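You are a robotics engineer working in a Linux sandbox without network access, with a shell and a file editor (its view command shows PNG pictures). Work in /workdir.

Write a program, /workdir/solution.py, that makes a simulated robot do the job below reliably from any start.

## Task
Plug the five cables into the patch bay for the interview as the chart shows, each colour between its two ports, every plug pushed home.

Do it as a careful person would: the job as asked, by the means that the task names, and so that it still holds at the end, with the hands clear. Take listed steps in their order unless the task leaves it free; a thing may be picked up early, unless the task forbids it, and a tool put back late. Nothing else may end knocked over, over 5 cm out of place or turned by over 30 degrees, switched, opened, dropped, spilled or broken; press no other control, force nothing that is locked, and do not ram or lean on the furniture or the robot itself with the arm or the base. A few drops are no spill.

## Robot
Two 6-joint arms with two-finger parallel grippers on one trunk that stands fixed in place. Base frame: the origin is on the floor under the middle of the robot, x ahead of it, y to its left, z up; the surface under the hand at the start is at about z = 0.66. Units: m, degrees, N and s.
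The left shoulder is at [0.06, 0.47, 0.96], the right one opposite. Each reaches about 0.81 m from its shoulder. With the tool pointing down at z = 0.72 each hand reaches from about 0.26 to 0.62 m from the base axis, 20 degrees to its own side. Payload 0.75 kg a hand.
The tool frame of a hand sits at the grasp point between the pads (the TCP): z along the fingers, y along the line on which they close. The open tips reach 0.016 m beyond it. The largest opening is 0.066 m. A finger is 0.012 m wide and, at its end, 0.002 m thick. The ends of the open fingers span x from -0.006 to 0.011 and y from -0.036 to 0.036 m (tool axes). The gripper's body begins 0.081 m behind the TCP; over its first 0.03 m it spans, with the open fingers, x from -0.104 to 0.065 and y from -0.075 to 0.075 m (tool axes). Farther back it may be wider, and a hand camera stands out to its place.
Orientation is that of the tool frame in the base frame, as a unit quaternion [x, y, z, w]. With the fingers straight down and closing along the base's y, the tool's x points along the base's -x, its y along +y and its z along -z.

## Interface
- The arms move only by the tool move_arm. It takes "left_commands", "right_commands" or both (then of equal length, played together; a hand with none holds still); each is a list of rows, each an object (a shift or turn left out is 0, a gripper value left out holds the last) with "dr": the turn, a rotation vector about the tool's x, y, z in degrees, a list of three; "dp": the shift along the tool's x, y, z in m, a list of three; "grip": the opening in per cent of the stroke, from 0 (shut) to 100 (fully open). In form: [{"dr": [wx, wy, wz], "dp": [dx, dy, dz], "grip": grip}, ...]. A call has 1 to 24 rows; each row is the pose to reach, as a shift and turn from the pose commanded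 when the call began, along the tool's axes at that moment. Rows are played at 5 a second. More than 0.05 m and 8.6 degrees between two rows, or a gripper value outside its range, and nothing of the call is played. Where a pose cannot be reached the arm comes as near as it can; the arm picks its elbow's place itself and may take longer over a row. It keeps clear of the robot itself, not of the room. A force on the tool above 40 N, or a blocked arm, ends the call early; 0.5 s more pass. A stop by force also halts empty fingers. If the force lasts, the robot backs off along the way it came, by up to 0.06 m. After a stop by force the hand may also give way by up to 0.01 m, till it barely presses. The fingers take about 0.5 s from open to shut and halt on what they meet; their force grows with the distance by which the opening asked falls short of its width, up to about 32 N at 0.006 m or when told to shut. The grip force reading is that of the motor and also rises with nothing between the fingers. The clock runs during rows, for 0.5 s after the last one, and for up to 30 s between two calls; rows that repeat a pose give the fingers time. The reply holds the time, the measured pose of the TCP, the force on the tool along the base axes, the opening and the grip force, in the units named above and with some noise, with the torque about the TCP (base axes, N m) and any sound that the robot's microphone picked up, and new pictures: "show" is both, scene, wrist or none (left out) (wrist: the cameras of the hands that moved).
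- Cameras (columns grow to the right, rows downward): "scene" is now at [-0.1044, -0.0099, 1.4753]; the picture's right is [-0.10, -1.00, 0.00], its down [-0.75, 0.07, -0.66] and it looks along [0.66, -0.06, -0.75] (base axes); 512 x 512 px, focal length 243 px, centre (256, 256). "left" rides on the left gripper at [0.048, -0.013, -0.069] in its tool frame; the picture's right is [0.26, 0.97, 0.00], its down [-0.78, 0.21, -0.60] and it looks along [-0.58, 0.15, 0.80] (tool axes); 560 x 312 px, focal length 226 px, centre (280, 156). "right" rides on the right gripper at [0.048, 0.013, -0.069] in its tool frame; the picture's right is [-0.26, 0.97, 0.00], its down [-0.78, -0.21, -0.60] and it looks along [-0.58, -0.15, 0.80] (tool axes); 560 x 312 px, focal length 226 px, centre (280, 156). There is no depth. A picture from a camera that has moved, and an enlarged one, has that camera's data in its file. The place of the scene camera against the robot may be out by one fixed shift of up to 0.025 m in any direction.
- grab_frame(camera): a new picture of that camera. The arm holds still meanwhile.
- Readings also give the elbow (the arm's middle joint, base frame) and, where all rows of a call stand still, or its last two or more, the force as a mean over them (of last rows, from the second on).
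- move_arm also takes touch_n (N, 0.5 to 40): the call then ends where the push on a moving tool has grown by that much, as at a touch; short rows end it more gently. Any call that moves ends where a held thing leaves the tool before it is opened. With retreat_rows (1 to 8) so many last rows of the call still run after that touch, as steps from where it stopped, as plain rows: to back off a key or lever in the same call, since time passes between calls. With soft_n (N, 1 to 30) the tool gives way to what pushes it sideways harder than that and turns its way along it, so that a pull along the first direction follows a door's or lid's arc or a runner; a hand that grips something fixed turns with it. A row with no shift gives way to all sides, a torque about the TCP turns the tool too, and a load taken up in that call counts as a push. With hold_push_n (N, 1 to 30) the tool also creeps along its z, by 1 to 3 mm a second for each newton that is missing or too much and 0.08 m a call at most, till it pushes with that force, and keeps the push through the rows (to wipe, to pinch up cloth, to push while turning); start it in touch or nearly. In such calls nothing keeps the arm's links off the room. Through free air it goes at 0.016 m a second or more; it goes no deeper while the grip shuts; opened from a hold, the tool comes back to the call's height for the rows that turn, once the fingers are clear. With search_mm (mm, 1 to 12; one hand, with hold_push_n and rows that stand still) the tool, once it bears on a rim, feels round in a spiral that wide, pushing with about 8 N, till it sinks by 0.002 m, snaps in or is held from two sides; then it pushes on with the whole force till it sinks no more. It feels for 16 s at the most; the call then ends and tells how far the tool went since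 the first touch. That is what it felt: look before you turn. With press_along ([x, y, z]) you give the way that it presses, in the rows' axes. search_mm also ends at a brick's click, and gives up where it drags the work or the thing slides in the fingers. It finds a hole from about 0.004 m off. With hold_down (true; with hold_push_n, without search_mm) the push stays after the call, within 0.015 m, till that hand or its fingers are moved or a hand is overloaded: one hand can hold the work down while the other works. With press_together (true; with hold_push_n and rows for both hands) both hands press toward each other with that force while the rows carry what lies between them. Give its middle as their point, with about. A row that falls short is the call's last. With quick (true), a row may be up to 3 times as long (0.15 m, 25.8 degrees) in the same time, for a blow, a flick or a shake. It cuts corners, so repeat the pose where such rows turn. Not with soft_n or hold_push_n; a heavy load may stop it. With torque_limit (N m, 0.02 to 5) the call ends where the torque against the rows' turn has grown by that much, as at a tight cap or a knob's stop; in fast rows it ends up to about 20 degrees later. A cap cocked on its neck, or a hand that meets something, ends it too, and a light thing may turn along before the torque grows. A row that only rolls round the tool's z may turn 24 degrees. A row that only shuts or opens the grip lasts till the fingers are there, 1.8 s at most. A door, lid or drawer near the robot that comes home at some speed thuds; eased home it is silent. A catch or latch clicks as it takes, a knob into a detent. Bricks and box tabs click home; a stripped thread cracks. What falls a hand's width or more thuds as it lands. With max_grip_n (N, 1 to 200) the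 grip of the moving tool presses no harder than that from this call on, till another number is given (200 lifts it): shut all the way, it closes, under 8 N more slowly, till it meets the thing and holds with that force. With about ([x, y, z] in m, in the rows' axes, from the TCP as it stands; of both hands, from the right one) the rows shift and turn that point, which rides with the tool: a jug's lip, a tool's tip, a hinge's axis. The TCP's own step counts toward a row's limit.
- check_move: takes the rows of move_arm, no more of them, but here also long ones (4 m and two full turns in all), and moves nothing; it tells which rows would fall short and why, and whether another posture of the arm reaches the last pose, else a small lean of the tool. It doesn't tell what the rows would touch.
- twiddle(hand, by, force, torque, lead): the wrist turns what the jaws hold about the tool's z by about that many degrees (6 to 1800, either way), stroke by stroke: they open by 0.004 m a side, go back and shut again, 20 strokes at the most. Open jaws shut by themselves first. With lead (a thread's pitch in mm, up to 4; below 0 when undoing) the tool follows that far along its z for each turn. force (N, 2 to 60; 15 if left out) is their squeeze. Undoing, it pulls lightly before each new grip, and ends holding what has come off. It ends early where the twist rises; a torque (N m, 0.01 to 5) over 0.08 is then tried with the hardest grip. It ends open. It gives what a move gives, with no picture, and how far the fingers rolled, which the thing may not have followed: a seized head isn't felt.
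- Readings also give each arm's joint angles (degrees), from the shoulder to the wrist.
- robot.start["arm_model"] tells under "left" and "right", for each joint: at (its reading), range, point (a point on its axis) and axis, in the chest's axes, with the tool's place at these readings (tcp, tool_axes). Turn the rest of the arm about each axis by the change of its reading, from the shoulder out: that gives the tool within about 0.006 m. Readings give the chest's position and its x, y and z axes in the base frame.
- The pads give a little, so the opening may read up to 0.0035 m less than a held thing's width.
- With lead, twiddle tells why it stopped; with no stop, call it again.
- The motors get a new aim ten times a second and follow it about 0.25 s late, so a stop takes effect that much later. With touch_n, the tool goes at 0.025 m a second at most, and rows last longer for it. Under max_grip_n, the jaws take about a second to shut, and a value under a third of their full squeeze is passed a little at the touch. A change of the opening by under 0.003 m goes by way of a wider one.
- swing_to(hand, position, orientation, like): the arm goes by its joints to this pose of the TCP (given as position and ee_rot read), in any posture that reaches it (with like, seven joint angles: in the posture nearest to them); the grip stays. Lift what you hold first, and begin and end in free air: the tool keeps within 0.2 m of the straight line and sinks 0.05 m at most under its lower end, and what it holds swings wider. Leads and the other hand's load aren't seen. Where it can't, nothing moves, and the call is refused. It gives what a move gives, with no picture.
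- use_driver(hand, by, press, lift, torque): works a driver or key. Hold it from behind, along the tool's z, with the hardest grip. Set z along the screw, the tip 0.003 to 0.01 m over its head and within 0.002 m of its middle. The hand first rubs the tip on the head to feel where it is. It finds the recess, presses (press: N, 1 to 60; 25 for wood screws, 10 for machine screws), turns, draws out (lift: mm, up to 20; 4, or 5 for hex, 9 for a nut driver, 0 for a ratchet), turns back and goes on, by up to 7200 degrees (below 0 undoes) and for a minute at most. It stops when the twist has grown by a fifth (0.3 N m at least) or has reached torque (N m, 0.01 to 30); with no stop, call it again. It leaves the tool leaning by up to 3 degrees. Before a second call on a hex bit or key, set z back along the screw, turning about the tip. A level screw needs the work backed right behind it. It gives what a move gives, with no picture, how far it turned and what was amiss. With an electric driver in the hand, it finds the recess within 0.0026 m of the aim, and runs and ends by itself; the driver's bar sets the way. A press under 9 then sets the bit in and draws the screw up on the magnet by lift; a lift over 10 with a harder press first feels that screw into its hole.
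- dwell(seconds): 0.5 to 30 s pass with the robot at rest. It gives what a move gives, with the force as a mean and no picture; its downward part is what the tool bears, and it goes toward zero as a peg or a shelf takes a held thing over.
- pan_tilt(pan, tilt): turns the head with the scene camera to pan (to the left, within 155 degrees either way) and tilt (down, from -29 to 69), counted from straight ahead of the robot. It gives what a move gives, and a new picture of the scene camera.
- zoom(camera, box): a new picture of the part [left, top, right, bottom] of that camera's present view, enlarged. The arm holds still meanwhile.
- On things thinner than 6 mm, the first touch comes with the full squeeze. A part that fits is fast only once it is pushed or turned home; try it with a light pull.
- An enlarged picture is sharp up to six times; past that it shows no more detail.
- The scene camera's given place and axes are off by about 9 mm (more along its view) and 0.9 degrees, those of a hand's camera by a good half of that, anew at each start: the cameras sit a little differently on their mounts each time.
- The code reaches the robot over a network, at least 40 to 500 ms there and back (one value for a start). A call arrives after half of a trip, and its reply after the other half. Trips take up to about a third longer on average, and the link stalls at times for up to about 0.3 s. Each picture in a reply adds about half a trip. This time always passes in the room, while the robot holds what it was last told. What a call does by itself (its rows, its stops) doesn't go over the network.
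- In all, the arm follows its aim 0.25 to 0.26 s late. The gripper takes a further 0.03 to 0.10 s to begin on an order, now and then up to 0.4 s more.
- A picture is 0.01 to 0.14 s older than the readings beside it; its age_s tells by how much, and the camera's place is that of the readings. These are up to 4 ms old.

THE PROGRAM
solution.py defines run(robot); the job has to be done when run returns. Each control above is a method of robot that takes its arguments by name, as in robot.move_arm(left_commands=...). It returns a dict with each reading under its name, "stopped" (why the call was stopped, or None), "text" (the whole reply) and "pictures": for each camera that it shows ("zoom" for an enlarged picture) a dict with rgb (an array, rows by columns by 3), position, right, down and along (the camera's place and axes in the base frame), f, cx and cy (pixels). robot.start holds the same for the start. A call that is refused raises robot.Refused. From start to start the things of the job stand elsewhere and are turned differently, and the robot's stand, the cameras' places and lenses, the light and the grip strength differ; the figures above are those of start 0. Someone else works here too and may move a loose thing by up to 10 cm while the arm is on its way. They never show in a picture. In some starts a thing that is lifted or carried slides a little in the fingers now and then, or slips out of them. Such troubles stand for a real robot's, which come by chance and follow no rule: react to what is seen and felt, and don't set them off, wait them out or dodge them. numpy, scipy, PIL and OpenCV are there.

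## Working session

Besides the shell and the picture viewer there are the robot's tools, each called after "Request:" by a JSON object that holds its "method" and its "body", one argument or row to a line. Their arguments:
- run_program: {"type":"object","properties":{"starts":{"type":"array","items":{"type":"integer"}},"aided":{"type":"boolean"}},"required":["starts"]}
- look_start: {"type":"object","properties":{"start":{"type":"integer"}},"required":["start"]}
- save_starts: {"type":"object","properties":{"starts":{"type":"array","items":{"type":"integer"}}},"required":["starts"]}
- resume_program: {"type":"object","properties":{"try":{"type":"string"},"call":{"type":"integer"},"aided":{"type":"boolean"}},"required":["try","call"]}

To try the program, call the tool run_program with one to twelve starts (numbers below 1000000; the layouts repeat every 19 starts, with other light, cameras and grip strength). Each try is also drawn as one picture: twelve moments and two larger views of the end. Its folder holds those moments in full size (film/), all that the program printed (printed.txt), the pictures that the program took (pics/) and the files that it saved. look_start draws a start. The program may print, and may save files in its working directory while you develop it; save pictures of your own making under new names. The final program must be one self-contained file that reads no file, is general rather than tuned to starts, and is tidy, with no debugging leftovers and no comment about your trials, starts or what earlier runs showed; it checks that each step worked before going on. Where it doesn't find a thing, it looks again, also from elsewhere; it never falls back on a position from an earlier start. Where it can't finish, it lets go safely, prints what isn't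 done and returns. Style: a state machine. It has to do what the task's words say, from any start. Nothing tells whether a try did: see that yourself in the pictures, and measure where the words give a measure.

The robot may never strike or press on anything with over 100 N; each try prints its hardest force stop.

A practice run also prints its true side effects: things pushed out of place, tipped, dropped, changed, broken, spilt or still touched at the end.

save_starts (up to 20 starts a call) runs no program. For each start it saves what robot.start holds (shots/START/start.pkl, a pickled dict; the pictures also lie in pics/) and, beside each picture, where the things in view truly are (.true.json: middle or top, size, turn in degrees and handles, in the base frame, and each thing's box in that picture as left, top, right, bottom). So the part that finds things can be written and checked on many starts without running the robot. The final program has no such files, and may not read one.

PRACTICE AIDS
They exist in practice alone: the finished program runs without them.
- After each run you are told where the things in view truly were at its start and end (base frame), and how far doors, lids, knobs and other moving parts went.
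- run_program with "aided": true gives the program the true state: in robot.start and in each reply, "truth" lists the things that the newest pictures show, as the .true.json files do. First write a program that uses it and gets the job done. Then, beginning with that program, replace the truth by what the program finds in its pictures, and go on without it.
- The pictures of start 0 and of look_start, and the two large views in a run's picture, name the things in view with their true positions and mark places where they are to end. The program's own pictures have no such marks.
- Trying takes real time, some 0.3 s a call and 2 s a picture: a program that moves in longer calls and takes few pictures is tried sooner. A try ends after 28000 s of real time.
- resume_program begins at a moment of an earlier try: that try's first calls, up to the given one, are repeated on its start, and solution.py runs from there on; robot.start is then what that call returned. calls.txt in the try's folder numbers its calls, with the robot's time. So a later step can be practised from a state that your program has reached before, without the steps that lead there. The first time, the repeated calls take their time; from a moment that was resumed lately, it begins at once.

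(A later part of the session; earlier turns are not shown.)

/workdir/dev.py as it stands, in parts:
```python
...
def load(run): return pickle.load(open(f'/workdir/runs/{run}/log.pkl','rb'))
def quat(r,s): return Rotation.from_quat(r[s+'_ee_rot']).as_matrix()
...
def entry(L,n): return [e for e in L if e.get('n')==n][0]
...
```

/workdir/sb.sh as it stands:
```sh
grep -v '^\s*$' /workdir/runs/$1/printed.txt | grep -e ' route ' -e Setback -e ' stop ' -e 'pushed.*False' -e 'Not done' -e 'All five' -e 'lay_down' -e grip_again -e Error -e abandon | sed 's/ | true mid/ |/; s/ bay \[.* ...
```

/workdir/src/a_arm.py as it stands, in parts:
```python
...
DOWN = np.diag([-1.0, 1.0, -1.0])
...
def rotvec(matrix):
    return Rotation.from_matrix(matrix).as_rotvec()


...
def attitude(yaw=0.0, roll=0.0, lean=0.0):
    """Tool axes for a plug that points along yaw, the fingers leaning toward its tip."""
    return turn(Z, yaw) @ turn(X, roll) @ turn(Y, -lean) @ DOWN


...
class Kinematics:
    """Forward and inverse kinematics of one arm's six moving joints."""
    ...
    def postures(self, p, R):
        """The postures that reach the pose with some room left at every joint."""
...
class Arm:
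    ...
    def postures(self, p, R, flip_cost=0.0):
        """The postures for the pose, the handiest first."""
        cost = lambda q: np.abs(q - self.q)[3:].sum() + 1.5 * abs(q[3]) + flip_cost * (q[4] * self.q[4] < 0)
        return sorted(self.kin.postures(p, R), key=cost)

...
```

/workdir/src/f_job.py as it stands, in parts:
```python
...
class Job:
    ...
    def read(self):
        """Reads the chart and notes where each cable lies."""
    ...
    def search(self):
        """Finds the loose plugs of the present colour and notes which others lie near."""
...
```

```bash
cd /workdir; for s in 119 120 121 122 123 124 125 126 127 128; do r=026_start$s; echo == $r; sh sb.sh $r | grep -v -e ' pin ' -e ' barrel ' -e 'All five'; grep ' gap ' runs/$r/printed.txt | tail -10 | awk '{printf "%s ", $7}' | tr -d '['; echo; done
```

```text
== 026_start119
420 #306 l stop out of reach
817 #600 r pushed 32.45 False | [28.8 0.4 -1.0] yaw -7 tilt 1
824 #606 - === grip_again 
0.716 0.756 0.694 0.569 0.437 0.974 0.640 0.522 0.680 0.392 
== 026_start120
83 #70 l tug yellow [0.547 0.203 0.668] [0.393 0.167 0.668] 5 [-0.110 0.040 0.000] [44.1 39.7 99.6 -5.5 37.1 52.2]
97 #77 l stop the force on the tool changed by as much as was asked; the commanded pose now li
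228 #185 l stop stopped (left hand): the force on the tool passed its limit at 40 N (the readings are from after the stop); th
Setback in approach: the left arm was stopped on its way
0.472 0.639 0.559 0.697 0.444 0.499 0.362 0.659 0.528 0.686 
== 026_start121
0.791 0.730 0.637 0.811 0.712 0.677 0.856 0.691 0.773 0.649 
== 026_start122
297 #191 l stop out of reach
303 #195 l stop the arm was blocked (hand on something outside); the commanded pose is now the m
901 #583 r pushed 32.62 False | [25.8 1.6 -1.0] yaw -2 tilt 3
909 #589 - === grip_again 
1026 #670 l pushed -1.427 False | [1.2 -1.4 0.0] yaw 2 tilt -1
0.957 0.798 0.907 1.2 0.942 0.888 1.1 0.811 0.799 0.490 
== 026_start123
Setback in read: a name is missing on the chart
58 #45 l stop the force on the tool changed by as much as was asked; the commanded pose now li
Setback in insert: the yellow plug does not line up with its port
147 #126 l pushed 0.01886 False | [1.0 -1.0 2.0] yaw -1 tilt 0
178 #156 l pushed -0.3299 False | [1.0 -2.0 2.0] yaw -1 tilt 0
220 #197 l pushed -0.09453 False | [1.0 0.0 2.0] yaw -1 tilt 0
Setback in insert: the yellow plug does not line up with its port
616 #496 l stop the force on the tool changed by as much as was asked; the commanded pose now li
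Setback in pick: something is in the fingers' way to the red plug
825 #641 r stop the force on the tool changed by as much as was asked; the commanded pose now l
0.554 0.643 0.627 0.624 0.380 0.675 0.750 0.616 0.711 0.516 
== 026_start124
547 #424 r stop the force on the tool changed by as much as was asked; the commanded pose now l
0.541 0.513 0.524 0.615 0.739 0.533 0.458 0.600 0.540 0.460 
== 026_start125
366 #288 l stop the arm was blocked; the commanded pose is now the measured one
Setback in approach: the left arm was stopped on its way
408 #330 l pushed -0.8001 False | [0.3 -3.6 2.0] yaw 0 tilt 2
441 #363 l pushed -0.1217 False | [0.3 -4.6 3.0] yaw 0 tilt 1
480 #405 l pushed 0.07342 False | [0.3 -3.6 3.0] yaw 0 tilt 1
Setback in insert: the red plug does not line up with its port
0.766 0.458 0.613 0.473 0.410 0.567 0.603 0.520 0.436 0.201 
== 026_start126
68 #55 l pushed 1.546 False | [2.0 0.0 -1.0] yaw 0 tilt 1
Setback in pick: the fingers did not close on the yellow plug
1.1 0.965 0.660 0.996 0.628 0.728 0.702 0.685 0.538 1.1 
== 026_start127
254 #198 l stop the force on the tool changed by as much as was asked; the commanded pose now li
0.771 0.774 0.719 0.732 0.583 0.576 0.761 0.552 0.677 0.367 
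== 026_start128
1.1 0.783 1.000 1.1 0.855 0.923 1.2 0.939 1.1 0.967 
```

```bash
cd /workdir; sed -n '/#17[0-9] /,/#195 /p' runs/026_start120/printed.txt | grep -v -e settle -e creep | cut -c1-210 | head -30; echo; grep -n '#18[3-9] \|#19[0-9] ' runs/026_start122/printed.txt | grep -v -e settle -e creep | cut -c1-210 | head -24
```

```text
207 #170 l route blue 4 barrel 0 36 left -15.89 [0.553 0.333 0.667] [0.999 -0.017 -0.027] [21.0 40.1 114.0 57.1 -12.8 -39.5]
207 #170 - === pick 
212 #171 l travel 0 [0.446 0.336 0.788] [25.6 21.1 131.1 73.4 -13.8 -52.0]
214 #173 l spot [[3.2 1.3 3.5] [-4.1 -39.9 2.8]] [2.661 2.632]
214 #173 l travel 0 [0.516 0.340 0.715] [18.6 41.1 119.4 17.3 -22.6 -7.8]
216 #175 l sight [-8.6 -8.4 5.5] [0.3 0.3 -3.1] 64.53 0.8676 0.9502 | true-seen [-0.7 17.5 -4.4]
218 #177 l sight [0.4 2.7 0.4] [0.001 -0.049 -0.166] 82.4 0.7449 0.9709 | true-seen [-1.2 14.8 -4.8]
220 #179 l sight [-0.915 0.570 0.432] [0.1 0.4 -1.2] 82.87 0.7641 0.9727 | true-seen [-0.3 14.1 -5.0]
222 #181 l gripped 0.0127 [-4.0 0.6 5.4] [1.4 -0.6 0.1]
225 #183 l held [1.2 0.0 10.7] 36 [0.398 -0.070 0.541] 0 49.42 0.902 0.9434 | true-seen [1.0 13.7 -6.5]
225 #183 - === approach 
225 #183 l travel 0 [0.345 -0.038 0.825] [72.0 48.7 66.4 -41.2 60.0 92.6]
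225 #183 l refused [18.8 30.3 118.2 25.9 -14.8 -15.6] [72.0 48.7 66.4 -41.2 60.0 92.6] it found no way there; nothing moved 
225 #183 l refused [18.8 30.3 118.2 25.9 -14.8 -15.6] [45.4 39.5 92.3 -7.6 22.6 38.5] it found no way there; nothing moved 
228 #185 l stop stopped (left hand): the force on the tool passed its limit at 40 N (the readings are from after the stop); th
Setback in approach: the left arm was stopped on its way
229 #186 - === recover 
229 #187 l held [1.5 -0.1 10.0] 36.67 [-5.6 0.5 -9.2] 0 45.85 0.9015 1 | true-seen [1.9 11.0 -3.4]
229 #187 - === approach 
229 #187 l travel 0 [0.345 -0.038 0.825] [68.7 49.2 61.5 -27.4 62.6 81.0]
232 #189 l bay [-2.7 -5.5 8.8] [0.8 -2.8 -3.7] 405.6 0.9454 156.3
232 #190 l held [1.4 -0.0 10.3] 25.9 [-0.353 -0.332 -0.737] 0 50.62 0.9117 1 | true-seen [0.5 12.4 -5.9]
232 #190 l travel 0 [0.357 -0.021 0.770] [67.3 51.4 69.4 -32.7 51.7 82.2]
234 #192 l follow [-2.1 -2.2 -1.1] [0.020 0.100 -0.584] 305.3 0.9394
234 #192 - === insert 
237 #195 l held [1.4 -0.1 10.1] 25.08 [0.279 0.312 0.584] 0 45.6 0.8855 1 | true-seen [3.4 14.3 -5.7]

200:280 #183 l push 3 [16.4 -0.5 -0.2] [-7.7 6.3 1.7] 
201:282 #184 l push 4 [16.7 -0.5 -0.2] [-9.0 6.6 1.4] 
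202:285 #185 l push 6 [18.4 -0.3 1.6] [-12.7 8.8 2.9] 
203:286 #186 l push 6 [18.5 -0.5 1.5] [-15.4 10.1 3.8] 
204:289 #187 l push 8 [20.7 -0.2 1.8] [-13.8 6.1 1.3] 
205:290 #188 l push 8 [20.8 -0.4 1.8] [-16.1 8.9 1.6] 
206:294 #189 l push 10 [27.2 1.2 2.2] [-11.9 1.8 -3.2] 
207:295 #190 l push 10 [29.5 0.4 1.7] [-18.1 10.4 3.9] snap
208:297 #191 l stop out of reach
209:297 #191 l push 8 [29.7 0.1 1.3] [-14.8 6.7 1.8] 
210:298 #192 l pushed 29.65 True | true mid [30.0 -0.4 0.0] yaw -1 tilt -1 bay [0.565 -0.108 0.704]
211:298 #192 - === release 
212:303 #195 l stop stopped in row 3 (left hand): the arm was blocked (hand on something outside); the commanded pose is now the m
213:305 #196 - === inspect 
214:305 #196 l travel 0 [0.400 0.470 0.940] [0.0 1.0 112.5 0.0 66.6 -0.0]
215:307 #198 - scene bay [0.488 -0.099 0.705] [-0.5 1.2 -0.9] 0.902 201.4
216:307 #198 - gap 3 yellow [0.855 0.302 0.015] 80.82 1
217:307 #198 - gap 9 yellow [0.603 -0.134 0.023] 84.9 1
218:307 #198 - gap 4 blue [0.972 0.019 0.005] 84.8 1
219:307 #198 - === choose 
220:307 #198 - === plan 
221:307 #199 l route blue 6 pin 0 36 right -9.645 [0.566 0.247 0.668] [0.827 0.561 -0.029] [34.8 54.7 77.9 -48.2 44.6 103.7]
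222:307 #199 - === pick 
```

```bash
cd /workdir; awk '{n=substr($2,2)+0} n>=280 && n<=335' runs/026_start125/printed.txt | grep -v -e settle -e creep | cut -c1-200 | head -50
```

```text
355 #280 l sight [0.665 -0.184 -0.786] [-0.003 -0.041 0.837] 81.34 0.746 0.9445 | true-seen [-1.7 -17.2 -3.2]
359 #283 l gripped 0.013 [-1.5 -0.1 5.5] [2.2 3.1 -0.0]
361 #285 l held [2.8 0.1 10.2] 32 [0.138 -0.624 0.213] 0 51.89 0.8096 0.9531 | true-seen [-1.0 -17.5 -4.4]
361 #285 - === approach 
361 #285 l travel 0 [0.341 0.006 0.825] [69.3 40.4 81.0 -38.6 53.1 91.6]
361 #285 l refused [-6.9 20.8 138.1 2.0 -22.4 0.6] [69.3 40.4 81.0 -38.6 53.1 91.6] it found no way there; nothing moved 
361 #285 l refused [-6.9 20.8 138.1 2.0 -22.4 0.6] [31.2 30.6 109.5 -18.3 15.4 46.1] it found no way there; nothing moved 
366 #288 l stop stopped in row 6 (left hand): the arm was blocked; the commanded pose is now the measured one
367 #289 - === recover 
367 #290 l held [4.3 -0.2 9.9] 32.25 [-4.4 1.9 -8.4] 0 51.08 0.875 1 | true-seen [0.9 -3.7 -1.5]
367 #290 - === approach 
367 #290 l travel 0 [0.341 0.006 0.825] [66.2 40.8 76.8 -25.3 55.6 79.5]
370 #292 l bay [-4.7 -1.5 -3.8] [-3.6 2.7 6.5] 434.4 0.9342 189.3
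370 #293 l held [4.2 -0.2 10.1] 22.73 [-0.070 -0.000 -0.167] 0 54.8 0.8715 1 | true-seen [1.7 -2.5 -0.1]
370 #293 l travel 0 [0.360 0.008 0.766] [63.0 47.8 75.5 -22.9 48.4 83.0]
372 #295 l follow [1.3 1.1 1.0] [0.043 -0.413 0.410] 252.3 0.9378
372 #295 - === insert 
375 #298 l held [4.1 -0.2 10.0] 22.55 [0.076 -0.083 0.187] 0 55.85 0.9406 1 | true-seen [-0.2 -3.4 -1.3]
375 #298 l follow [0.359 0.086 0.890] [-0.013 -0.001 0.003] 13.64 0.9741
375 #298 l window [-18.0 -12.0 2.0]
377 #301 l held [4.1 -0.2 10.0] 22.75 [-0.003 -0.015 -0.006] 0 54.26 0.9191 1 | true-seen [-0.4 -2.7 -0.9]
377 #301 l follow [1.6 0.4 -0.6] [0.002 0.020 -0.032] 30.14 0.8613
386 #310 l held [4.1 -0.2 10.0] 22.74 [0.035 -0.167 0.091] 0 53.49 0.8995 1 | true-seen [-0.3 -2.8 -1.2]
386 #310 l follow [-0.151 0.077 -0.005] [0.005 0.005 0.000] 11.2 0.8618
386 #310 l lined [-2.4 -1.0 4.1] [-0.126 -0.007] 11.2 | true mid [-1.7 -0.6 3.0] yaw 0 tilt 1 bay [0.517 -0.011 0.704]
394 #317 l held [4.1 -0.2 10.0] 22.84 [0.015 -0.001 0.037] 0 55.34 0.8639 1 | true-seen [0.1 -2.8 -1.4]
394 #317 l follow [0.018 -0.036 0.127] [0.003 0.003 -0.001] 10.58 0.8817
394 #317 l lined [-3.8 1.1 1.2] [-0.047 0.088] 10.58 | true mid [-2.7 1.4 0.0] yaw 0 tilt 1 bay [0.517 -0.011 0.704]
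401 #324 l held [4.2 -0.2 10.0] 22.88 [-0.071 -0.114 -0.163] 0 54.53 0.9113 1 | true-seen [-0.4 -3.5 -1.2]
401 #324 l follow [-0.126 0.248 0.134] [0.003 0.005 0.001] 11.21 0.9343
401 #324 l lined [-3.2 0.5 0.8] [-0.193 0.005] 11.21 | true mid [-2.7 0.4 0.0] yaw 0 tilt 1 bay [0.517 -0.011 0.704]
402 #325 l push 0 [-0.8 -2.6 4.0] [-5.5 6.5 0.8] 
403 #326 l push 0 [-1.0 -3.3 3.9] [-4.6 5.6 1.6] 
404 #327 l push 1.5 [-0.8 -3.4 3.9] [-6.7 5.1 1.6] 
405 #328 l push 3 [-0.4 -3.8 3.6] [-10.2 8.0 3.2] 
407 #329 l push 3 [-0.8 -4.2 2.4] [-3.9 -0.7 1.6] 
408 #330 l pushed -0.8001 False | true mid [0.3 -3.6 2.0] yaw 0 tilt 2 bay [0.517 -0.011 0.704]
411 #333 l held [4.1 -0.2 10.0] 22.7 [0.019 0.097 0.041] 0 54.39 0.9208 1 | true-seen [-0.5 -3.0 -1.0]
411 #333 l follow [-0.354 -0.211 -0.075] [0.006 0.003 -0.001] 11.57 0.9642
411 #333 l window [-18.0 -12.0 4.0]
```

```bash
cd /workdir; cat > t44.py <<'EOF'
from dev import *
L=load(sys.argv[1]); side=sys.argv[2]
for n in range(int(sys.argv[3]),int(sys.argv[4])+1):
    e=entry(L,n); r=e['r']
    if side+'_position' not in r: print(n,e['call']); continue
    a=e['args']; 
    print(n,e['call'],len(a.get(side+'_commands',[])),'t',r['t'],np.array(r[side+'_position']),np.array(r[side+'_joint angles'])[[0,1,3,4,5,6]],r[side+'_ft_force'],r[side+'_grip_width'],(r['stopped'] or '')[:60], np.round(a['like'],0) if 'like' in a else '')
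EOF
python t44.py 026_start120 left 182 187; python t44.py 026_start125 left 284 291;  python t44.py 026_start122 left 191 197; python - <<'EOF'
exec(open('/workdir/dev.py').read())
print(entry(load('026_start120'),185)['r']['text'][:900])
print(entry(load('026_start125'),288)['r']['text'][:700])
EOF
sed -n '184,190p' runs/026_start120/calls.txt | cut -c1-200
```

```text
182 move_arm 10 t 224.8 [0.5404 0.33   0.7927] [ 18.8  30.3 118.2  25.9 -14.8 -15.6] [2.5, -0.4, -2.7] 0.0127  
183 zoom
184 swing_to 0 t 226.4 [0.5018 0.1898 0.7728] [ 32.1  35.2 106.3  13.8   3.6   6.9] [-2.4, 1.1, 2.0] 0.0127  [ 32.  35.   0. 105.   9.   4.  11.]
185 swing_to 0 t 227.8 [0.4631 0.1076 0.7691] [42.3 39.  95.  -2.5 18.8 32.7] [2.3, -2.9, -2.4] 0.0127 stopped (left hand): the force on the tool passed its limit  [45. 40.  0. 92. -8. 23. 39.]
186 move_arm 2 t 229.1 [0.4499 0.1135 0.7863] [43.  35.1 98.4 -4.4 19.9 35.7] [4.0, -2.7, -4.2] 0.0127  
187 zoom
284 move_arm 10 t 361.2 [0.4647 0.5213 0.7949] [ -6.9  20.8 138.1   2.  -22.4   0.6] [2.4, -0.2, -3.0] 0.0128  
285 zoom
286 swing_to 0 t 362.8 [0.4909 0.375  0.7759] [ 12.3  25.8 124.8  -6.3  -3.8  21.5] [-1.8, 0.8, 0.7] 0.0128  [ 12.  26.   0. 124.  -8.  -4.  23.]
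287 swing_to 0 t 363.9 [0.4734 0.2366 0.7716] [ 31.5  30.9 110.4 -19.1  15.2  47.2] [-3.0, 1.7, 1.3] 0.0128  [ 31.  31.   0. 110. -18.  15.  46.]
288 move_arm 11 t 365.7 [0.472  0.22   0.7682] [ 37.   35.  101.  -26.9  31.9  64.6] [4.8, 1.6, -1.1] 0.013 stopped in row 6 (left hand): the arm was blocked; the comma 
289 move_arm 2 t 366.8 [0.4527 0.2216 0.7868] [ 38.4  30.6 104.8 -26.4  33.4  64.9] [2.9, -3.0, -2.6] 0.0128  
290 zoom
291 move_arm 10 t 369.6 [0.3384 0.0089 0.8259] [ 66.6  40.4  77.5 -25.9  56.1  79.6] [-1.4, 4.7, 0.2] 0.0128  
191 move_arm 11 t 297.1 [ 0.48   -0.0452  0.7151] [ 53.8  70.4  41.3 -14.2  44.4  64.6] [-14.8, 6.7, 1.8] 0.0127  
192 move_arm 2 t 298.3 [ 0.4799 -0.0451  0.7151] [ 53.8  70.5  41.1 -14.3  44.7  64.6] [-8.1, 0.6, 0.5] 0.0127  
193 move_arm 1 t 299.9 [ 0.4842 -0.0427  0.7156] [ 53.4  70.6  40.8 -14.5  44.8  64.7] [-12.0, 5.2, 1.2] 0.0238  
194 move_arm 3 t 301.4 [ 0.4839 -0.0348  0.7238] [ 53.2  67.5  45.5 -15.8  43.3  65.6] [4.8, -12.7, -7.4] 0.0238  
195 move_arm 3 t 303.3 [ 0.48   -0.0026  0.7195] [ 52.1  63.1  55.1 -17.9  41.6  67.8] [-2.1, 3.8, 0.8] 0.0238 stopped in row 3 (left hand): the arm was blocked (hand on s 
196 move_arm 4 t 304.9 [ 0.4769 -0.0005  0.7455] [ 52.2  58.6  59.  -18.   41.5  67.8] [3.7, -5.7, -2.7] 0.0238  
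197 swing_to 0 t 307.1 [0.4008 0.4697 0.9323] [  0.3   2.4 112.3  -0.3  66.5   0.1] [3.5, 0.7, -0.3] 0.0238  [  0.   1.   0. 112.   0.  67.  -0.]
t: 227.8
left_position: [0.4631, 0.1076, 0.7691]
left_ee_rot: [0.099, 0.967, -0.134, 0.194]
left_ft_force: [2.3, -2.9, -2.4]
left_torque: [0.09, 0.03, -0.03]
left_grip_width: 0.0127
left_gripper_force: 29.8
left_joint angles: [42.3, 39.0, 0.0, 95.0, -2.5, 18.8, 32.7]
left_elbow: [0.234, 0.3121, 1.1562]
right_position: [0.3968, -0.4697, 0.9323]
right_ee_rot: [0.0, 1.0, -0.001, -0.012]
right_ft_force: [0.3, 0.1, 1.0]
right_torque: [0.07, 0.03, 0.04]
right_grip_width: 0.0237
right_gripper_force: 0.1
right_joint angles: [0.1, 1.9, 0.0, 112.9, -0.1, 66.6, 0.1]
right_elbow: [0.1291, -0.4701, 1.2582]
chest position: [0.0001, -0.0001, 0.9599]
chest axes: [[1.0, 0.0, 0.0], [0.0, 1.0, 0.0], [0.0, 0.0, 1.0]]
head pan, tilt: [-3.4, 63.8]
stops so far: 1, the hardest at 40 N
stopped (left hand): the force on the tool passed its limit at 40 N (the readings are from after the stop); the commanded pose 
t: 365.7
left_position: [0.472, 0.22, 0.7682]
left_ee_rot: [-0.053, 0.983, 0.011, 0.176]
left_ft_force: [4.8, 1.6, -1.1]
left_torque: [-0.26, 0.12, -0.04]
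left_grip_width: 0.013
left_gripper_force: 21.3
left_joint angles: [37.0, 35.0, 0.0, 101.0, -26.9, 31.9, 64.6]
left_elbow: [0.237, 0.3371, 1.171]
right_position: [0.3977, -0.47, 0.933]
right_ee_rot: [0.0, 1.0, -0.001, -0.01]
right_ft_force: [-0.7, 0.9, 0.5]
right_torque: [-0.02, 0.08, 0.0]
right_grip_width: 0.0238
right_gripper_force: 0.0
right_joint angles: [0.1, 1.8, 0.0, 112.8, -0.1, 66.5, 0.0]
right_elbow: [0.129, -0.4701, 1.2579]
left joints allow a turn about the tool's z of: [240.0, -110.0]
chest position: [0.0, 0.0001, 0.9601]
ches
184 226.4 s swing_to
185 227.8 s swing_to
186 229.1 s move_arm
187 229.2 s zoom
188 231.5 s move_arm
189 231.6 s grab_frame
190 232.6 s zoom
```

```bash
cd /workdir; python - <<'EOF'
exec(open('/workdir/dev.py').read())
L=load('026_start122')
for n in range(190,197):
    e=entry(L,n); r=e['r']; R=quat(r,'left')
    print(n, r['left_position'], np.degrees(rotvec(R@DOWN.T)).round(1), 'z',R[:,2].round(2), [ (R@np.array(c['dp'])*1000).round(1).tolist() for c in e['args']['left_commands']][-3:], np.round(e['args']['left_commands'][-1]['dr'],1))
print(entry(L,191)['r']['text'][-700:])
print(entry(L,195)['r']['text'][-400:])
EOF
awk '{n=substr($2,2)+0} n>=160 && n<=183' runs/026_start122/printed.txt | grep -v -e settle -e creep | cut -c1-200 | tail -22
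```

```text
190 [0.4798, -0.0449, 0.715] [-16.1 -22.9   3.5] z [ 0.39 -0.26 -0.88] [[2.1, 0.3, -0.2], [4.1, 0.5, -0.5], [6.2, 0.8, -0.7]] [0.4 0.3 0. ]
191 [0.48, -0.0452, 0.7151] [-14.3 -22.4   2.8] z [ 0.38 -0.23 -0.89] [[-2.7, -9.2, 16.6], [-2.7, -9.7, 16.7], [-6.9, -4.0, -3.9]] [-0.5  0.7  0.5]
192 [0.4799, -0.0451, 0.7151] [-14.1 -22.4   2.7] z [ 0.38 -0.23 -0.89] [[0.5, -0.7, 2.5], [1.1, -1.5, 4.9]] [ 0.3 -0.2 -0.1]
193 [0.4842, -0.0427, 0.7156] [-14.1 -22.7   3.1] z [ 0.39 -0.23 -0.89] [[0.0, 0.0, 0.0]] [0. 0. 0.]
194 [0.4839, -0.0348, 0.7238] [-13.7 -23.3   3. ] z [ 0.4  -0.22 -0.89] [[0.5, -0.9, 14.3], [1.1, -1.8, 28.5], [1.6, -2.7, 42.8]] [ 1.7 -1.8 -0.5]
195 [0.48, -0.0026, 0.7195] [-10.3 -22.3   4.3] z [ 0.38 -0.16 -0.91] [[-3.7, 2.8, 11.0], [-7.4, 5.7, 22.0], [-11.1, 8.5, 33.1]] [-0.3 -0.4  0.2]
196 [0.4769, -0.0005, 0.7455] [-10.7 -22.8   4.3] z [ 0.39 -0.17 -0.91] [[-0.3, 0.3, 20.0], [-0.5, 0.5, 29.9], [-0.6, 0.6, 39.9]] [ 1.4 -1.  -0.4]
4.2, 44.4, 64.6]
left_elbow: [0.239, 0.2261, 1.004]
left hand out of reach, approached as far as the arm can: row 5 (row 5: joint 2 at its end (1 is at the shoulder); short by 0.003 m and 4.0 degrees)
right_position: [0.3976, -0.4697, 0.934]
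right_ee_rot: [0.001, 1.0, -0.001, -0.008]
right_ft_force: [0.7, 0.5, 0.3]
right_torque: [0.02, 0.0, -0.01]
right_grip_width: 0.0237
right_gripper_force: 0.2
right_joint angles: [0.1, 1.6, 0.0, 112.9, -0.1, 66.4, 0.2]
right_elbow: [0.1281, -0.47, 1.2578]
left joints allow a turn about the tool's z of: [240.0, -110.0]
chest position: [-0.0001, 0.0001, 0.96]
chest axes: [[1.0, 0.0, 0.0002], [0.0, 1.0, 0.0], [-0.0002, 0.0, 1.0]]
head pan, tilt: [-8.0, 63.2]
 0.0, 112.9, -0.1, 66.4, 0.2]
right_elbow: [0.1281, -0.47, 1.2578]
left joints allow a turn about the tool's z of: [240.0, -100.0]
chest position: [0.0001, 0.0001, 0.96]
chest axes: [[1.0, 0.0, 0.0], [0.0, 1.0, 0.0], [0.0, 0.0, 1.0]]
head pan, tilt: [-8.0, 63.2]
stops so far: 1
stopped in row 3 (left hand): the arm was blocked (hand on something outside); the commanded pose is now the measured one
248 #161 - === approach 
248 #161 l travel 0 [0.393 -0.062 0.825] [61.7 48.1 64.8 -17.8 42.1 75.6]
254 #163 l bay [7.8 2.4 -2.9] [1.6 0.8 -0.1] 370.1 0.8917 128.8
254 #164 l held [3.3 0.1 9.2] 22.97 [0.030 -0.007 0.071] 0 56.53 0.8677 1 | true-seen [-9.8 -6.1 0.5]
254 #164 l travel 0 [0.422 -0.045 0.764] [58.3 55.0 63.2 -17.5 37.9 73.6]
257 #166 l follow [-1.6 0.5 0.8] [0.110 -0.079 0.170] 180.3 0.8972
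257 #166 - === insert 
260 #168 l held [3.0 0.2 9.4] 23.04 [0.117 -0.010 0.273] 0 55.02 0.8227 1 | true-seen [-10.2 -6.8 0.1]
260 #168 l follow [0.811 -0.545 -0.361] [-0.088 -0.107 -0.126] 39.98 0.8159
267 #173 l held [3.0 0.1 9.4] 23.34 [-0.110 0.069 -0.257] 0 57.32 0.7923 1 | true-seen [-10.3 -7.2 0.5]
267 #173 l follow [-0.120 0.102 -0.452] [-0.029 -0.031 -0.006] 43.77 0.8259
267 #173 l lined [-3.9 -0.1 1.4] [0.046 0.327] 43.77 | true mid [-3.0 0.0 1.0] yaw -1 tilt 1 bay [0.565 -0.109 0.704]
270 #174 l push 0 [0.255 0.102 -0.618] [-3.4 4.1 2.1] 
271 #175 l push 0 [1.8 0.5 -0.2] [-3.0 4.9 1.5] 
272 #176 l push 0 [3.6 -0.3 -0.1] [-3.7 5.9 1.8] 
273 #177 l push 0 [4.8 -0.3 -0.2] [-3.4 5.4 1.7] 
274 #178 l push 1.5 [7.9 0.0 0.1] [-3.3 4.4 1.7] 
276 #179 l push 1.5 [9.0 -0.5 -0.4] [-6.1 5.2 0.9] 
277 #180 l push 3 [10.5 -0.2 -0.1] [-6.3 4.4 2.0] 
278 #181 l push 3 [12.2 -0.4 -0.3] [-6.9 5.0 1.4] 
279 #182 l push 3 [14.8 -0.6 -0.1] [-6.4 4.8 1.9] 
280 #183 l push 3 [16.4 -0.5 -0.2] [-7.7 6.3 1.7] 
```

```bash
cd /workdir; cat > t45.py <<'EOF'
from dev import *
import re
rows=[]
for run in sorted(glob.glob('runs/02[4-9]*')+glob.glob('runs/03*')):
    run=run[5:]
    if len(sys.argv)>1 and not run.startswith(sys.argv[1]): continue
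    L=load(run); side=None
    for k,e in enumerate(L):
        t=e.get('trace','')
        m=re.search(r' ([lr]) pushed',t)
        if m: side={'l':'left','r':'right'}[m.group(1)]
        if '=== release' in t:
            cs=[x for x in L[k:k+12] if 'n' in x][:4]
            p0=np.array(cs[0]['r'][side+'_position']); R=quat(cs[0]['r'],side); q=cs[0]['r'][side+'_joint angles']
            d=[((np.array(c['r'][side+'_position'])-p0)@R*1000).round(0) for c in cs[1:3]]
            rows.append((q[3],run,cs[0]['n'],side[0],q[1],d[0],d[1],cs[2]['r']['stopped'] is not None))
rows.sort(key=lambda r:r[0])
for r in rows[:22]+rows[60::25]: print(*r)
print(len(rows))
EOF
python t45.py
```

```text
40.8 026_start122 193 l 70.6 [-4.  6. -9.] [ -2.  38. -14.] True
44.5 026_start119 308 l 70.6 [-13.  -4. -20.] [-52.   6. -56.] False
50.3 026_start126 82 l 65.5 [ -1.  -2. -19.] [ -2.  -4. -62.] False
50.8 025_start39 621 r 67.0 [ -2.   2. -20.] [ -2.   5. -63.] False
51.1 026_start125 537 l 66.6 [ -1.  -2. -19.] [ -2.  -5. -62.] False
51.4 025_start39 517 r 65.0 [ -3.   3. -20.] [ -6.   5. -64.] False
53.7 026_start124 63 l 64.9 [ -2.  -3. -19.] [ -4.  -6. -61.] False
53.8 026_start120 520 r 65.3 [ -3.   4. -19.] [ -6.   7. -62.] False
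54.2 024_start37 234 l 64.5 [ -2.  -4. -19.] [ -3.  -4. -64.] False
54.3 026_start124 537 l 65.1 [ -1.  -0. -18.] [ -2.  -3. -61.] False
54.8 026_start121 185 l 65.6 [ -1.  -1. -18.] [ -3.  -3. -60.] False
55.3 026_start119 187 l 65.1 [ -2.  -1. -18.] [ -3.  -3. -61.] False
55.5 026_start120 225 l 63.4 [ -8.  -4. -26.] [-13.  -7. -74.] False
55.9 026_start120 624 r 66.9 [ -3.   4. -20.] [ -5.   7. -63.] False
56.2 024_start38 675 r 64.4 [ -0.   4. -19.] [ -3.   7. -64.] False
56.2 025_start41 565 l 64.6 [ -1.  -0. -18.] [ -1.  -2. -61.] False
56.6 024_start37 60 l 63.7 [ -1.  -0. -19.] [ -3.  -2. -61.] False
56.8 026_start119 67 l 64.2 [  0.  -1. -18.] [ -2.  -3. -60.] False
56.9 024_start33 660 r 64.6 [ -1.   3. -19.] [ -3.   8. -64.] False
57.3 026_start126 657 r 64.1 [ -1.   2. -18.] [ -3.   5. -60.] False
57.5 026_start122 67 l 63.8 [ -2.  -2. -19.] [ -3.  -3. -63.] False
57.7 026_start121 65 l 64.0 [ -0.  -1. -19.] [  0.  -2. -62.] False
72.0 025_start39 207 r 57.2 [ -1.   1. -19.] [ -4.   2. -61.] False
82.5 025_start41 381 r 52.8 [ -2.   1. -19.] [ -5.   3. -63.] False
91.5 026_start122 272 r 49.3 [ -1.   1. -18.] [ -4.   3. -61.] False
98.9 025_start41 497 r 44.0 [  0.  -2. -18.] [ -3.  -0. -61.] False
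107.7 026_start128 471 r 42.9 [  0.   0. -19.] [ -1.   1. -60.] False
114.3 026_start119 429 r 39.7 [ -1.   2. -18.] [ -3.   3. -60.] False
205
```

```bash
cd /workdir; python - <<'EOF'
exec(open('/workdir/dev.py').read())
L=load('026_start119')
k=Kinematics(L[0]['start'],'left'); print(np.degrees(k.limits))
for n in range(303,312):
    e=entry(L,n); r=e['r']; R=quat(r,'left')
    if 'left_commands' in e['args']: print(n, r['left_position'], np.array(r['left_joint angles'])[[0,1,3,4,5,6]],np.degrees(rotvec(R@DOWN.T)).round(1), (R@np.array(e['args']['left_commands'][-1]['dp'])*1000).round(1), np.round(e['args']['left_commands'][-1]['dr'],1), [l for l in r['text'].split('\n') if 'reach' in l])
for port in ([0.485,-0.056,0.705],[0.485,-0.02,0.705],[0.435,-0.056,0.705],[0.435,-0.092,0.705]):
  for lean in (16,23,32,40):
    out=[]
    for roll in (0,-10,-18,-25,-32):
        R=attitude(0,roll,lean); q=k.postures(np.array(port)+[-0.01,0,0.008],R)
        out.append(np.degrees(q[0])[[1,2]].round(0) if q else None)
    print(port,lean,*out)
EOF
awk '{n=substr($2,2)+0} n>=255 && n<=300' runs/026_start119/printed.txt | grep -e route -e held -e ' bay ' | cut -c1-160 | head
```

```text
[[-175.  175.]
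 [-104.   70.]
 [   2.  178.]
 [-175.  175.]
 [-105.  126.]
 [-175.  175.]]
303 [0.4127, -0.0865, 0.7168] [ 64.7  67.6  51.2 -40.6  38.8  99.6] [-16.9 -33.8   7.4] [10.3  4.6  1.6] [-0.6 -0.7 -0.6] []
304 [0.4136, -0.0873, 0.7159] [ 64.7  68.1  50.1 -40.   39.4  99. ] [-16.7 -33.5   7.7] [ 3.4 -0.1 -0.5] [-0.1  0.2  0.3] []
305 [0.4206, -0.0858, 0.7166] [ 64.1  68.3  49.8 -40.3  38.8  98.5] [-17.  -34.    7.4] [10.9  5.2  1.9] [-0.5 -0.7 -0.7] []
306 [0.422, -0.0871, 0.7161] [ 64.1  70.3  45.1 -37.3  42.9  93.9] [-14.7 -33.6   6.5] [-3.3 -3.7 -4.3] [0.3 0.9 0.9] ['left hand out of reach, approached as far as the arm can: row 5 (row 5: joint 2 at its end (1 is at the shoulder); short by 0.003 m and 3.0 degrees)']
307 [0.422, -0.0871, 0.7163] [ 64.1  70.6  44.1 -36.6  43.9  92.6] [-14.  -33.3   6.3] [ 0.9 -2.   5.2] [ 0.4 -0.2 -0.2] []
308 [0.4249, -0.0866, 0.7155] [ 63.9  70.6  44.5 -37.1  43.1  93. ] [-14.5 -33.6   6.3] [0. 0. 0.] [0. 0. 0.] []
309 [0.4247, -0.0837, 0.74] [ 63.8  66.2  48.9 -37.9  42.7  93.8] [-14.9 -34.2   6.4] [-4.3 -5.  39.6] [ 1.9 -1.  -0.5] []
310 [0.4369, -0.0606, 0.7866] [ 62.3  57.5  57.8 -40.1  42.6  97.1] [-14.9 -35.7   9.6] [-18.    7.   40.4] [ 0.3 -0.4 -0.1] []
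311 [0.4365, -0.0622, 0.8275] [ 62.5  52.6  60.2 -40.6  43.   97.2] [-16.8 -36.9   9.8] [-1.   0.5 39.9] [ 1.8 -1.  -0.9] []
[0.485, -0.056, 0.705] 16 None None None None [66. 55.]
[0.485, -0.056, 0.705] 23 None None None [66. 53.] [64. 60.]
[0.485, -0.056, 0.705] 32 None None None [66. 57.] [64. 63.]
[0.485, -0.056, 0.705] 40 None None None [66. 59.] [65. 64.]
[0.485, -0.02, 0.705] 16 None None [64. 54.] [62. 61.] [60. 67.]
[0.485, -0.02, 0.705] 23 None [66. 50.] [62. 59.] [60. 66.] [59. 71.]
[0.485, -0.02, 0.705] 32 None [65. 56.] [62. 64.] [60. 70.] [59. 74.]
[0.485, -0.02, 0.705] 40 None [65. 59.] [62. 66.] [61. 71.] [60. 75.]
[0.435, -0.056, 0.705] 16 None None [64. 54.] [61. 62.] [60. 68.]
[0.435, -0.056, 0.705] 23 None [67. 48.] [63. 59.] [60. 66.] [59. 72.]
[0.435, -0.056, 0.705] 32 None [66. 53.] [62. 62.] [60. 69.] [59. 74.]
[0.435, -0.056, 0.705] 40 None [67. 56.] [64. 64.] [62. 69.] [61. 74.]
[0.435, -0.092, 0.705] 16 None None None None [65. 56.]
[0.435, -0.092, 0.705] 23 None None None [67. 52.] [64. 59.]
[0.435, -0.092, 0.705] 32 None None None [67. 55.] [65. 62.]
[0.435, -0.092, 0.705] 40 None None None [68. 55.] [66. 61.]
349 #255 r pushed 31.76 True | true mid [30.0 1.0 -1.0] yaw 0 tilt 1 bay [0.515 -0.110 0.704]
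356 #261 - scene bay [0.433 -0.102 0.705] [0.214 0.518 -0.621] 0.8804 199.8
356 #262 l route red 5 barrel 0 32 left -18.52 [0.497 0.407 0.668] [0.988 -0.155 -0.017] [7.4 33.6 128.7 -5.3 -13.4 4.2]
378 #276 l held [3.7 0.1 8.6] 32 [0.494 -0.677 0.769] 0 53.03 0.9085 0.9633 | true-seen [-2.0 -1.2 -2.1]
383 #280 l bay [5.3 -3.3 1.4] [-0.4 0.2 1.8] 378.1 0.9524 130.3
383 #281 l held [3.7 0.1 8.6] 32.91 [-0.043 0.098 -0.064] 0 52.5 0.8918 0.95 | true-seen [-2.6 -2.0 -2.4]
388 #285 l held [3.8 0.0 8.4] 32.84 [0.077 0.051 0.120] 0 57 0.8331 0.9719 | true-seen [-3.4 -1.8 -1.7]
395 #290 l held [3.8 0.0 8.4] 32.98 [-0.021 0.169 -0.030] 0 56.79 0.8355 0.975 | true-seen [-2.7 -1.8 -2.6]
395 #290 l lined [-4.6 -0.3 0.8] [-0.041 -0.138] 45.24 | true mid [-4.0 0.0 0.0] yaw 0 tilt 1 bay [0.515 -0.110 0.704]
```

```bash
cd /workdir; awk '{n=substr($2,2)+0} n>=300 && n<=366' runs/026_start125/printed.txt | grep -e creep -e lined -e 'push ' | cut -d' ' -f2,4-8 | tr '\n' ';' | fold -w 200; echo; python t44.py 026_start125 left 317 326 | cut -c1-150; awk '{n=substr($2,2)+0} n>=60 && n<=130' runs/026_start123/printed.txt | grep -e creep -e lined -e 'push ' -e Setback| cut -d' ' -f2,4-8 | tr '\n' ';' | fold -w 200; python t44.py 026_start123 left 112 123 | cut -c1-150
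```

```text
#304 creep [-4.0 -1.5 4.9];#305 creep [-3.8 -1.6 5.0];#306 creep [-3.7 -1.7 5.1];#307 creep [-3.5 -1.7 5.1];#308 creep [-2.6 -1.7 5.3];#309 creep [-2.9 -0.4 4.4];#310 lined [-2.4 -1.0 4.1] [-0.126;#31
1 creep [-4.2 1.0 2.0];#312 creep [-4.8 -2.0 4.0];#313 creep [-1.9 -1.6 5.1];#314 creep [-5.3 0.6 1.3];#315 creep [-3.0 -3.1 4.1];#316 creep [-4.3 1.0 1.5];#317 lined [-3.8 1.1 1.2] [-0.047;#318 creep
 [-4.3 -1.3 3.1];#319 creep [-2.9 -1.8 3.1];#320 creep [-4.5 1.3 1.6];#321 creep [-3.0 -1.6 3.7];#322 creep [-4.7 0.6 0.9];#323 creep [-3.9 1.2 0.9];#324 lined [-3.2 0.5 0.8] [-0.193;#325 push 0 [-0.8
 -2.6 4.0];#326 push 0 [-1.0 -3.3 3.9];#327 push 1.5 [-0.8 -3.4 3.9];#328 push 3 [-0.4 -3.8 3.6];#329 push 3 [-0.8 -4.2 2.4];#339 creep [-3.7 -1.2 4.9];#340 creep [-3.9 -1.1 4.2];#341 creep [-2.6 -0.8
 4.5];#342 creep [-3.0 -1.0 3.8];#343 creep [-3.4 -2.2 5.0];#344 creep [-3.2 -2.7 4.6];#345 lined [-2.6 -3.0 3.9] [-0.019;#346 creep [-3.9 -1.1 2.7];#347 creep [-4.3 -0.7 2.0];#348 creep [-4.3 1.0 1.9
];#349 creep [-3.5 -1.7 3.6];#350 creep [-4.1 -0.5 1.0];#351 creep [-4.3 -0.0 1.4];#352 lined [-4.2 -0.9 1.5] [0.228;#353 creep [-4.2 -0.9 1.4];#354 creep [-3.1 0.1 1.3];#355 creep [-4.1 -0.5 1.5];#35
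6 creep [-5.2 -0.4 0.5];#357 lined [-4.9 -0.3 0.3] [-0.236;#358 push 0 [-0.5 -1.6 3.2];#359 push 0 [-0.4 -2.3 3.4];#360 push 1.5 [-0.2 -3.0 3.5];#361 push 3 [-0.1 -3.6 3.5];#362 push 3 [-0.1 -3.7 3.5]
;
317 zoom
318 move_arm 3 t 395.2 [0.3887 0.0068 0.7194] [ 60.7  55.7  69.8 -24.7  45.5  83.6] [-1.2, 2.1, 0.8] 0.0128  
319 move_arm 1 t 396.0 [0.3901 0.0066 0.7194] [ 60.5  55.7  69.8 -24.7  45.2  83.3] [-1.6, 3.6, 0.7] 0.0128  
320 move_arm 3 t 397.2 [0.3886 0.0094 0.7182] [ 60.5  55.7  69.8 -24.3  45.9  82.9] [0.3, 0.0, 0.6] 0.0128  
321 move_arm 3 t 398.6 [0.39   0.0068 0.72  ] [ 60.6  55.7  69.6 -24.9  45.6  83.1] [-1.2, 1.9, 1.0] 0.0128  
322 move_arm 3 t 399.8 [0.3883 0.0089 0.7172] [ 60.6  55.7  70.2 -24.9  45.2  83.4] [1.8, -1.3, -0.7] 0.0128  
323 move_arm 2 t 400.8 [0.3892 0.0095 0.7175] [ 60.4  55.7  70.  -24.3  45.4  82.7] [-1.8, 2.7, 1.3] 0.0128  
324 zoom
325 move_arm 2 t 402.2 [0.3923 0.0062 0.7207] [ 60.2  55.8  69.1 -23.8  45.6  82. ] [-5.5, 6.5, 0.8] 0.0128  
326 move_arm 1 t 403.0 [0.3921 0.0056 0.7206] [ 60.2  56.   68.7 -23.6  45.9  81.8] [-4.6, 5.6, 1.6] 0.0128  
#60 creep [-4.1 -1.2 5.6];#61 creep [-2.8 -3.4 6.5];#62 creep [-4.1 -3.2 4.9];#63 creep [-4.4 -2.5 5.5];#64 creep [-4.3 -2.8 5.6];#65 lined [-4.6 -2.5 6.1] [-0.111;#66 creep [-3.4 -4.1 6.3];#67 creep 
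[-7.3 2.7 -0.1];#68 creep [-2.8 -1.5 4.7];#69 creep [-4.9 -3.5 4.3];#70 creep [-5.8 0.7 1.1];#71 creep [-4.6 0.0 3.1];#72 lined [-4.2 0.1 3.5] [0.024;#73 creep [-3.3 -1.7 4.5];#74 creep [-5.2 -1.8 2.3
];#75 creep [-5.7 0.2 1.6];#76 creep [-4.3 -0.2 2.9];#77 creep [-3.9 1.1 2.3];#78 creep [-3.9 -0.5 2.6];#79 lined [-3.8 -0.3 3.3] [0.016;#80 creep [-3.6 -4.2 4.5];#81 creep [-4.0 -0.7 3.2];#82 creep [
-4.2 0.6 2.6];#83 creep [-4.2 -0.5 2.9];#84 creep [-4.1 -0.8 3.0];#85 creep [-4.1 -1.0 3.0];#86 lined [-3.7 -1.1 3.5] [-0.201;#100 creep [-2.5 -0.9 6.7];#101 creep [-3.1 -1.2 5.9];#102 creep [-3.1 -3.
1 6.2];#103 creep [-5.8 1.2 1.6];#104 creep [-3.8 -2.6 5.4];#105 creep [-5.8 0.6 1.9];#106 lined [-5.9 1.3 1.7] [-0.737;#107 creep [-5.8 -1.1 3.3];#108 creep [-4.4 -0.3 3.6];#109 creep [-4.0 -1.0 4.6]
;#110 creep [-4.1 -1.4 4.7];#111 creep [-3.1 -3.7 6.0];#112 creep [-2.4 -3.4 5.3];#113 lined [-2.1 -2.8 5.3] [-0.508;#114 creep [-3.0 -2.4 5.1];#115 creep [-3.6 -2.3 5.1];#116 creep [-4.0 -2.6 3.6];#1
17 creep [-5.1 -0.1 2.1];#118 creep [-4.2 -2.4 4.3];#119 creep [-5.4 -0.3 1.0];#120 lined [-4.5 -0.1 1.0] [-0.549;#121 push 0 [-1.0 -0.5 2.6];#122 push 0 [-0.9 -1.0 2.7];#123 push 1.5 [-0.2 -1.7 2.5];
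#124 push 3 [-0.0 -2.1 2.3];#125 push 3 [0.0 -2.1 2.2];112 move_arm 3 t 132.6 [0.3906 0.037  0.719 ] [ 61.5  51.6  82.  137.9 -38.9 -77.3] [0.2, -0.9, 1.2] 0.0128  
113 zoom
114 move_arm 1 t 134.0 [0.3902 0.0375 0.7186] [ 61.6  51.6  82.1 137.7 -38.9 -77. ] [0.6, -1.3, 0.5] 0.0128  
115 move_arm 2 t 135.1 [0.3895 0.0374 0.7184] [ 61.8  51.7  81.9 137.4 -39.5 -76.7] [-2.4, 4.0, 1.0] 0.0128  
116 move_arm 2 t 136.2 [0.3892 0.0371 0.7173] [ 61.7  51.7  81.9 137.9 -39.1 -77.2] [0.5, -0.2, 0.7] 0.0128  
117 move_arm 1 t 137.1 [0.3881 0.0395 0.7159] [ 61.7  51.7  82.3 137.9 -39.1 -77. ] [1.2, -2.0, -1.3] 0.0128  
118 move_arm 2 t 138.3 [0.3889 0.0374 0.7176] [ 61.8  51.7  82.  137.4 -39.3 -76.9] [-1.3, 3.9, 2.1] 0.0128  
119 move_arm 2 t 139.4 [0.3878 0.0394 0.7147] [ 61.7  51.7  82.5 137.5 -38.7 -76.6] [0.0, -2.1, 0.3] 0.0128  
120 zoom
121 move_arm 3 t 141.2 [0.3916 0.0396 0.7166] [ 61.2  51.8  81.7 138.6 -39.3 -78.1] [-3.8, 5.5, 0.8] 0.0128  
122 move_arm 1 t 142.1 [0.3917 0.0391 0.7167] [ 61.2  51.9  81.5 138.8 -39.4 -78.3] [-4.0, 5.8, 1.0] 0.0128  
123 move_arm 2 t 143.2 [0.3924 0.0382 0.7166] [ 61.2  52.   81.4 138.8 -39.3 -77.8] [-5.0, 3.3, 0.9] 0.0128  
```

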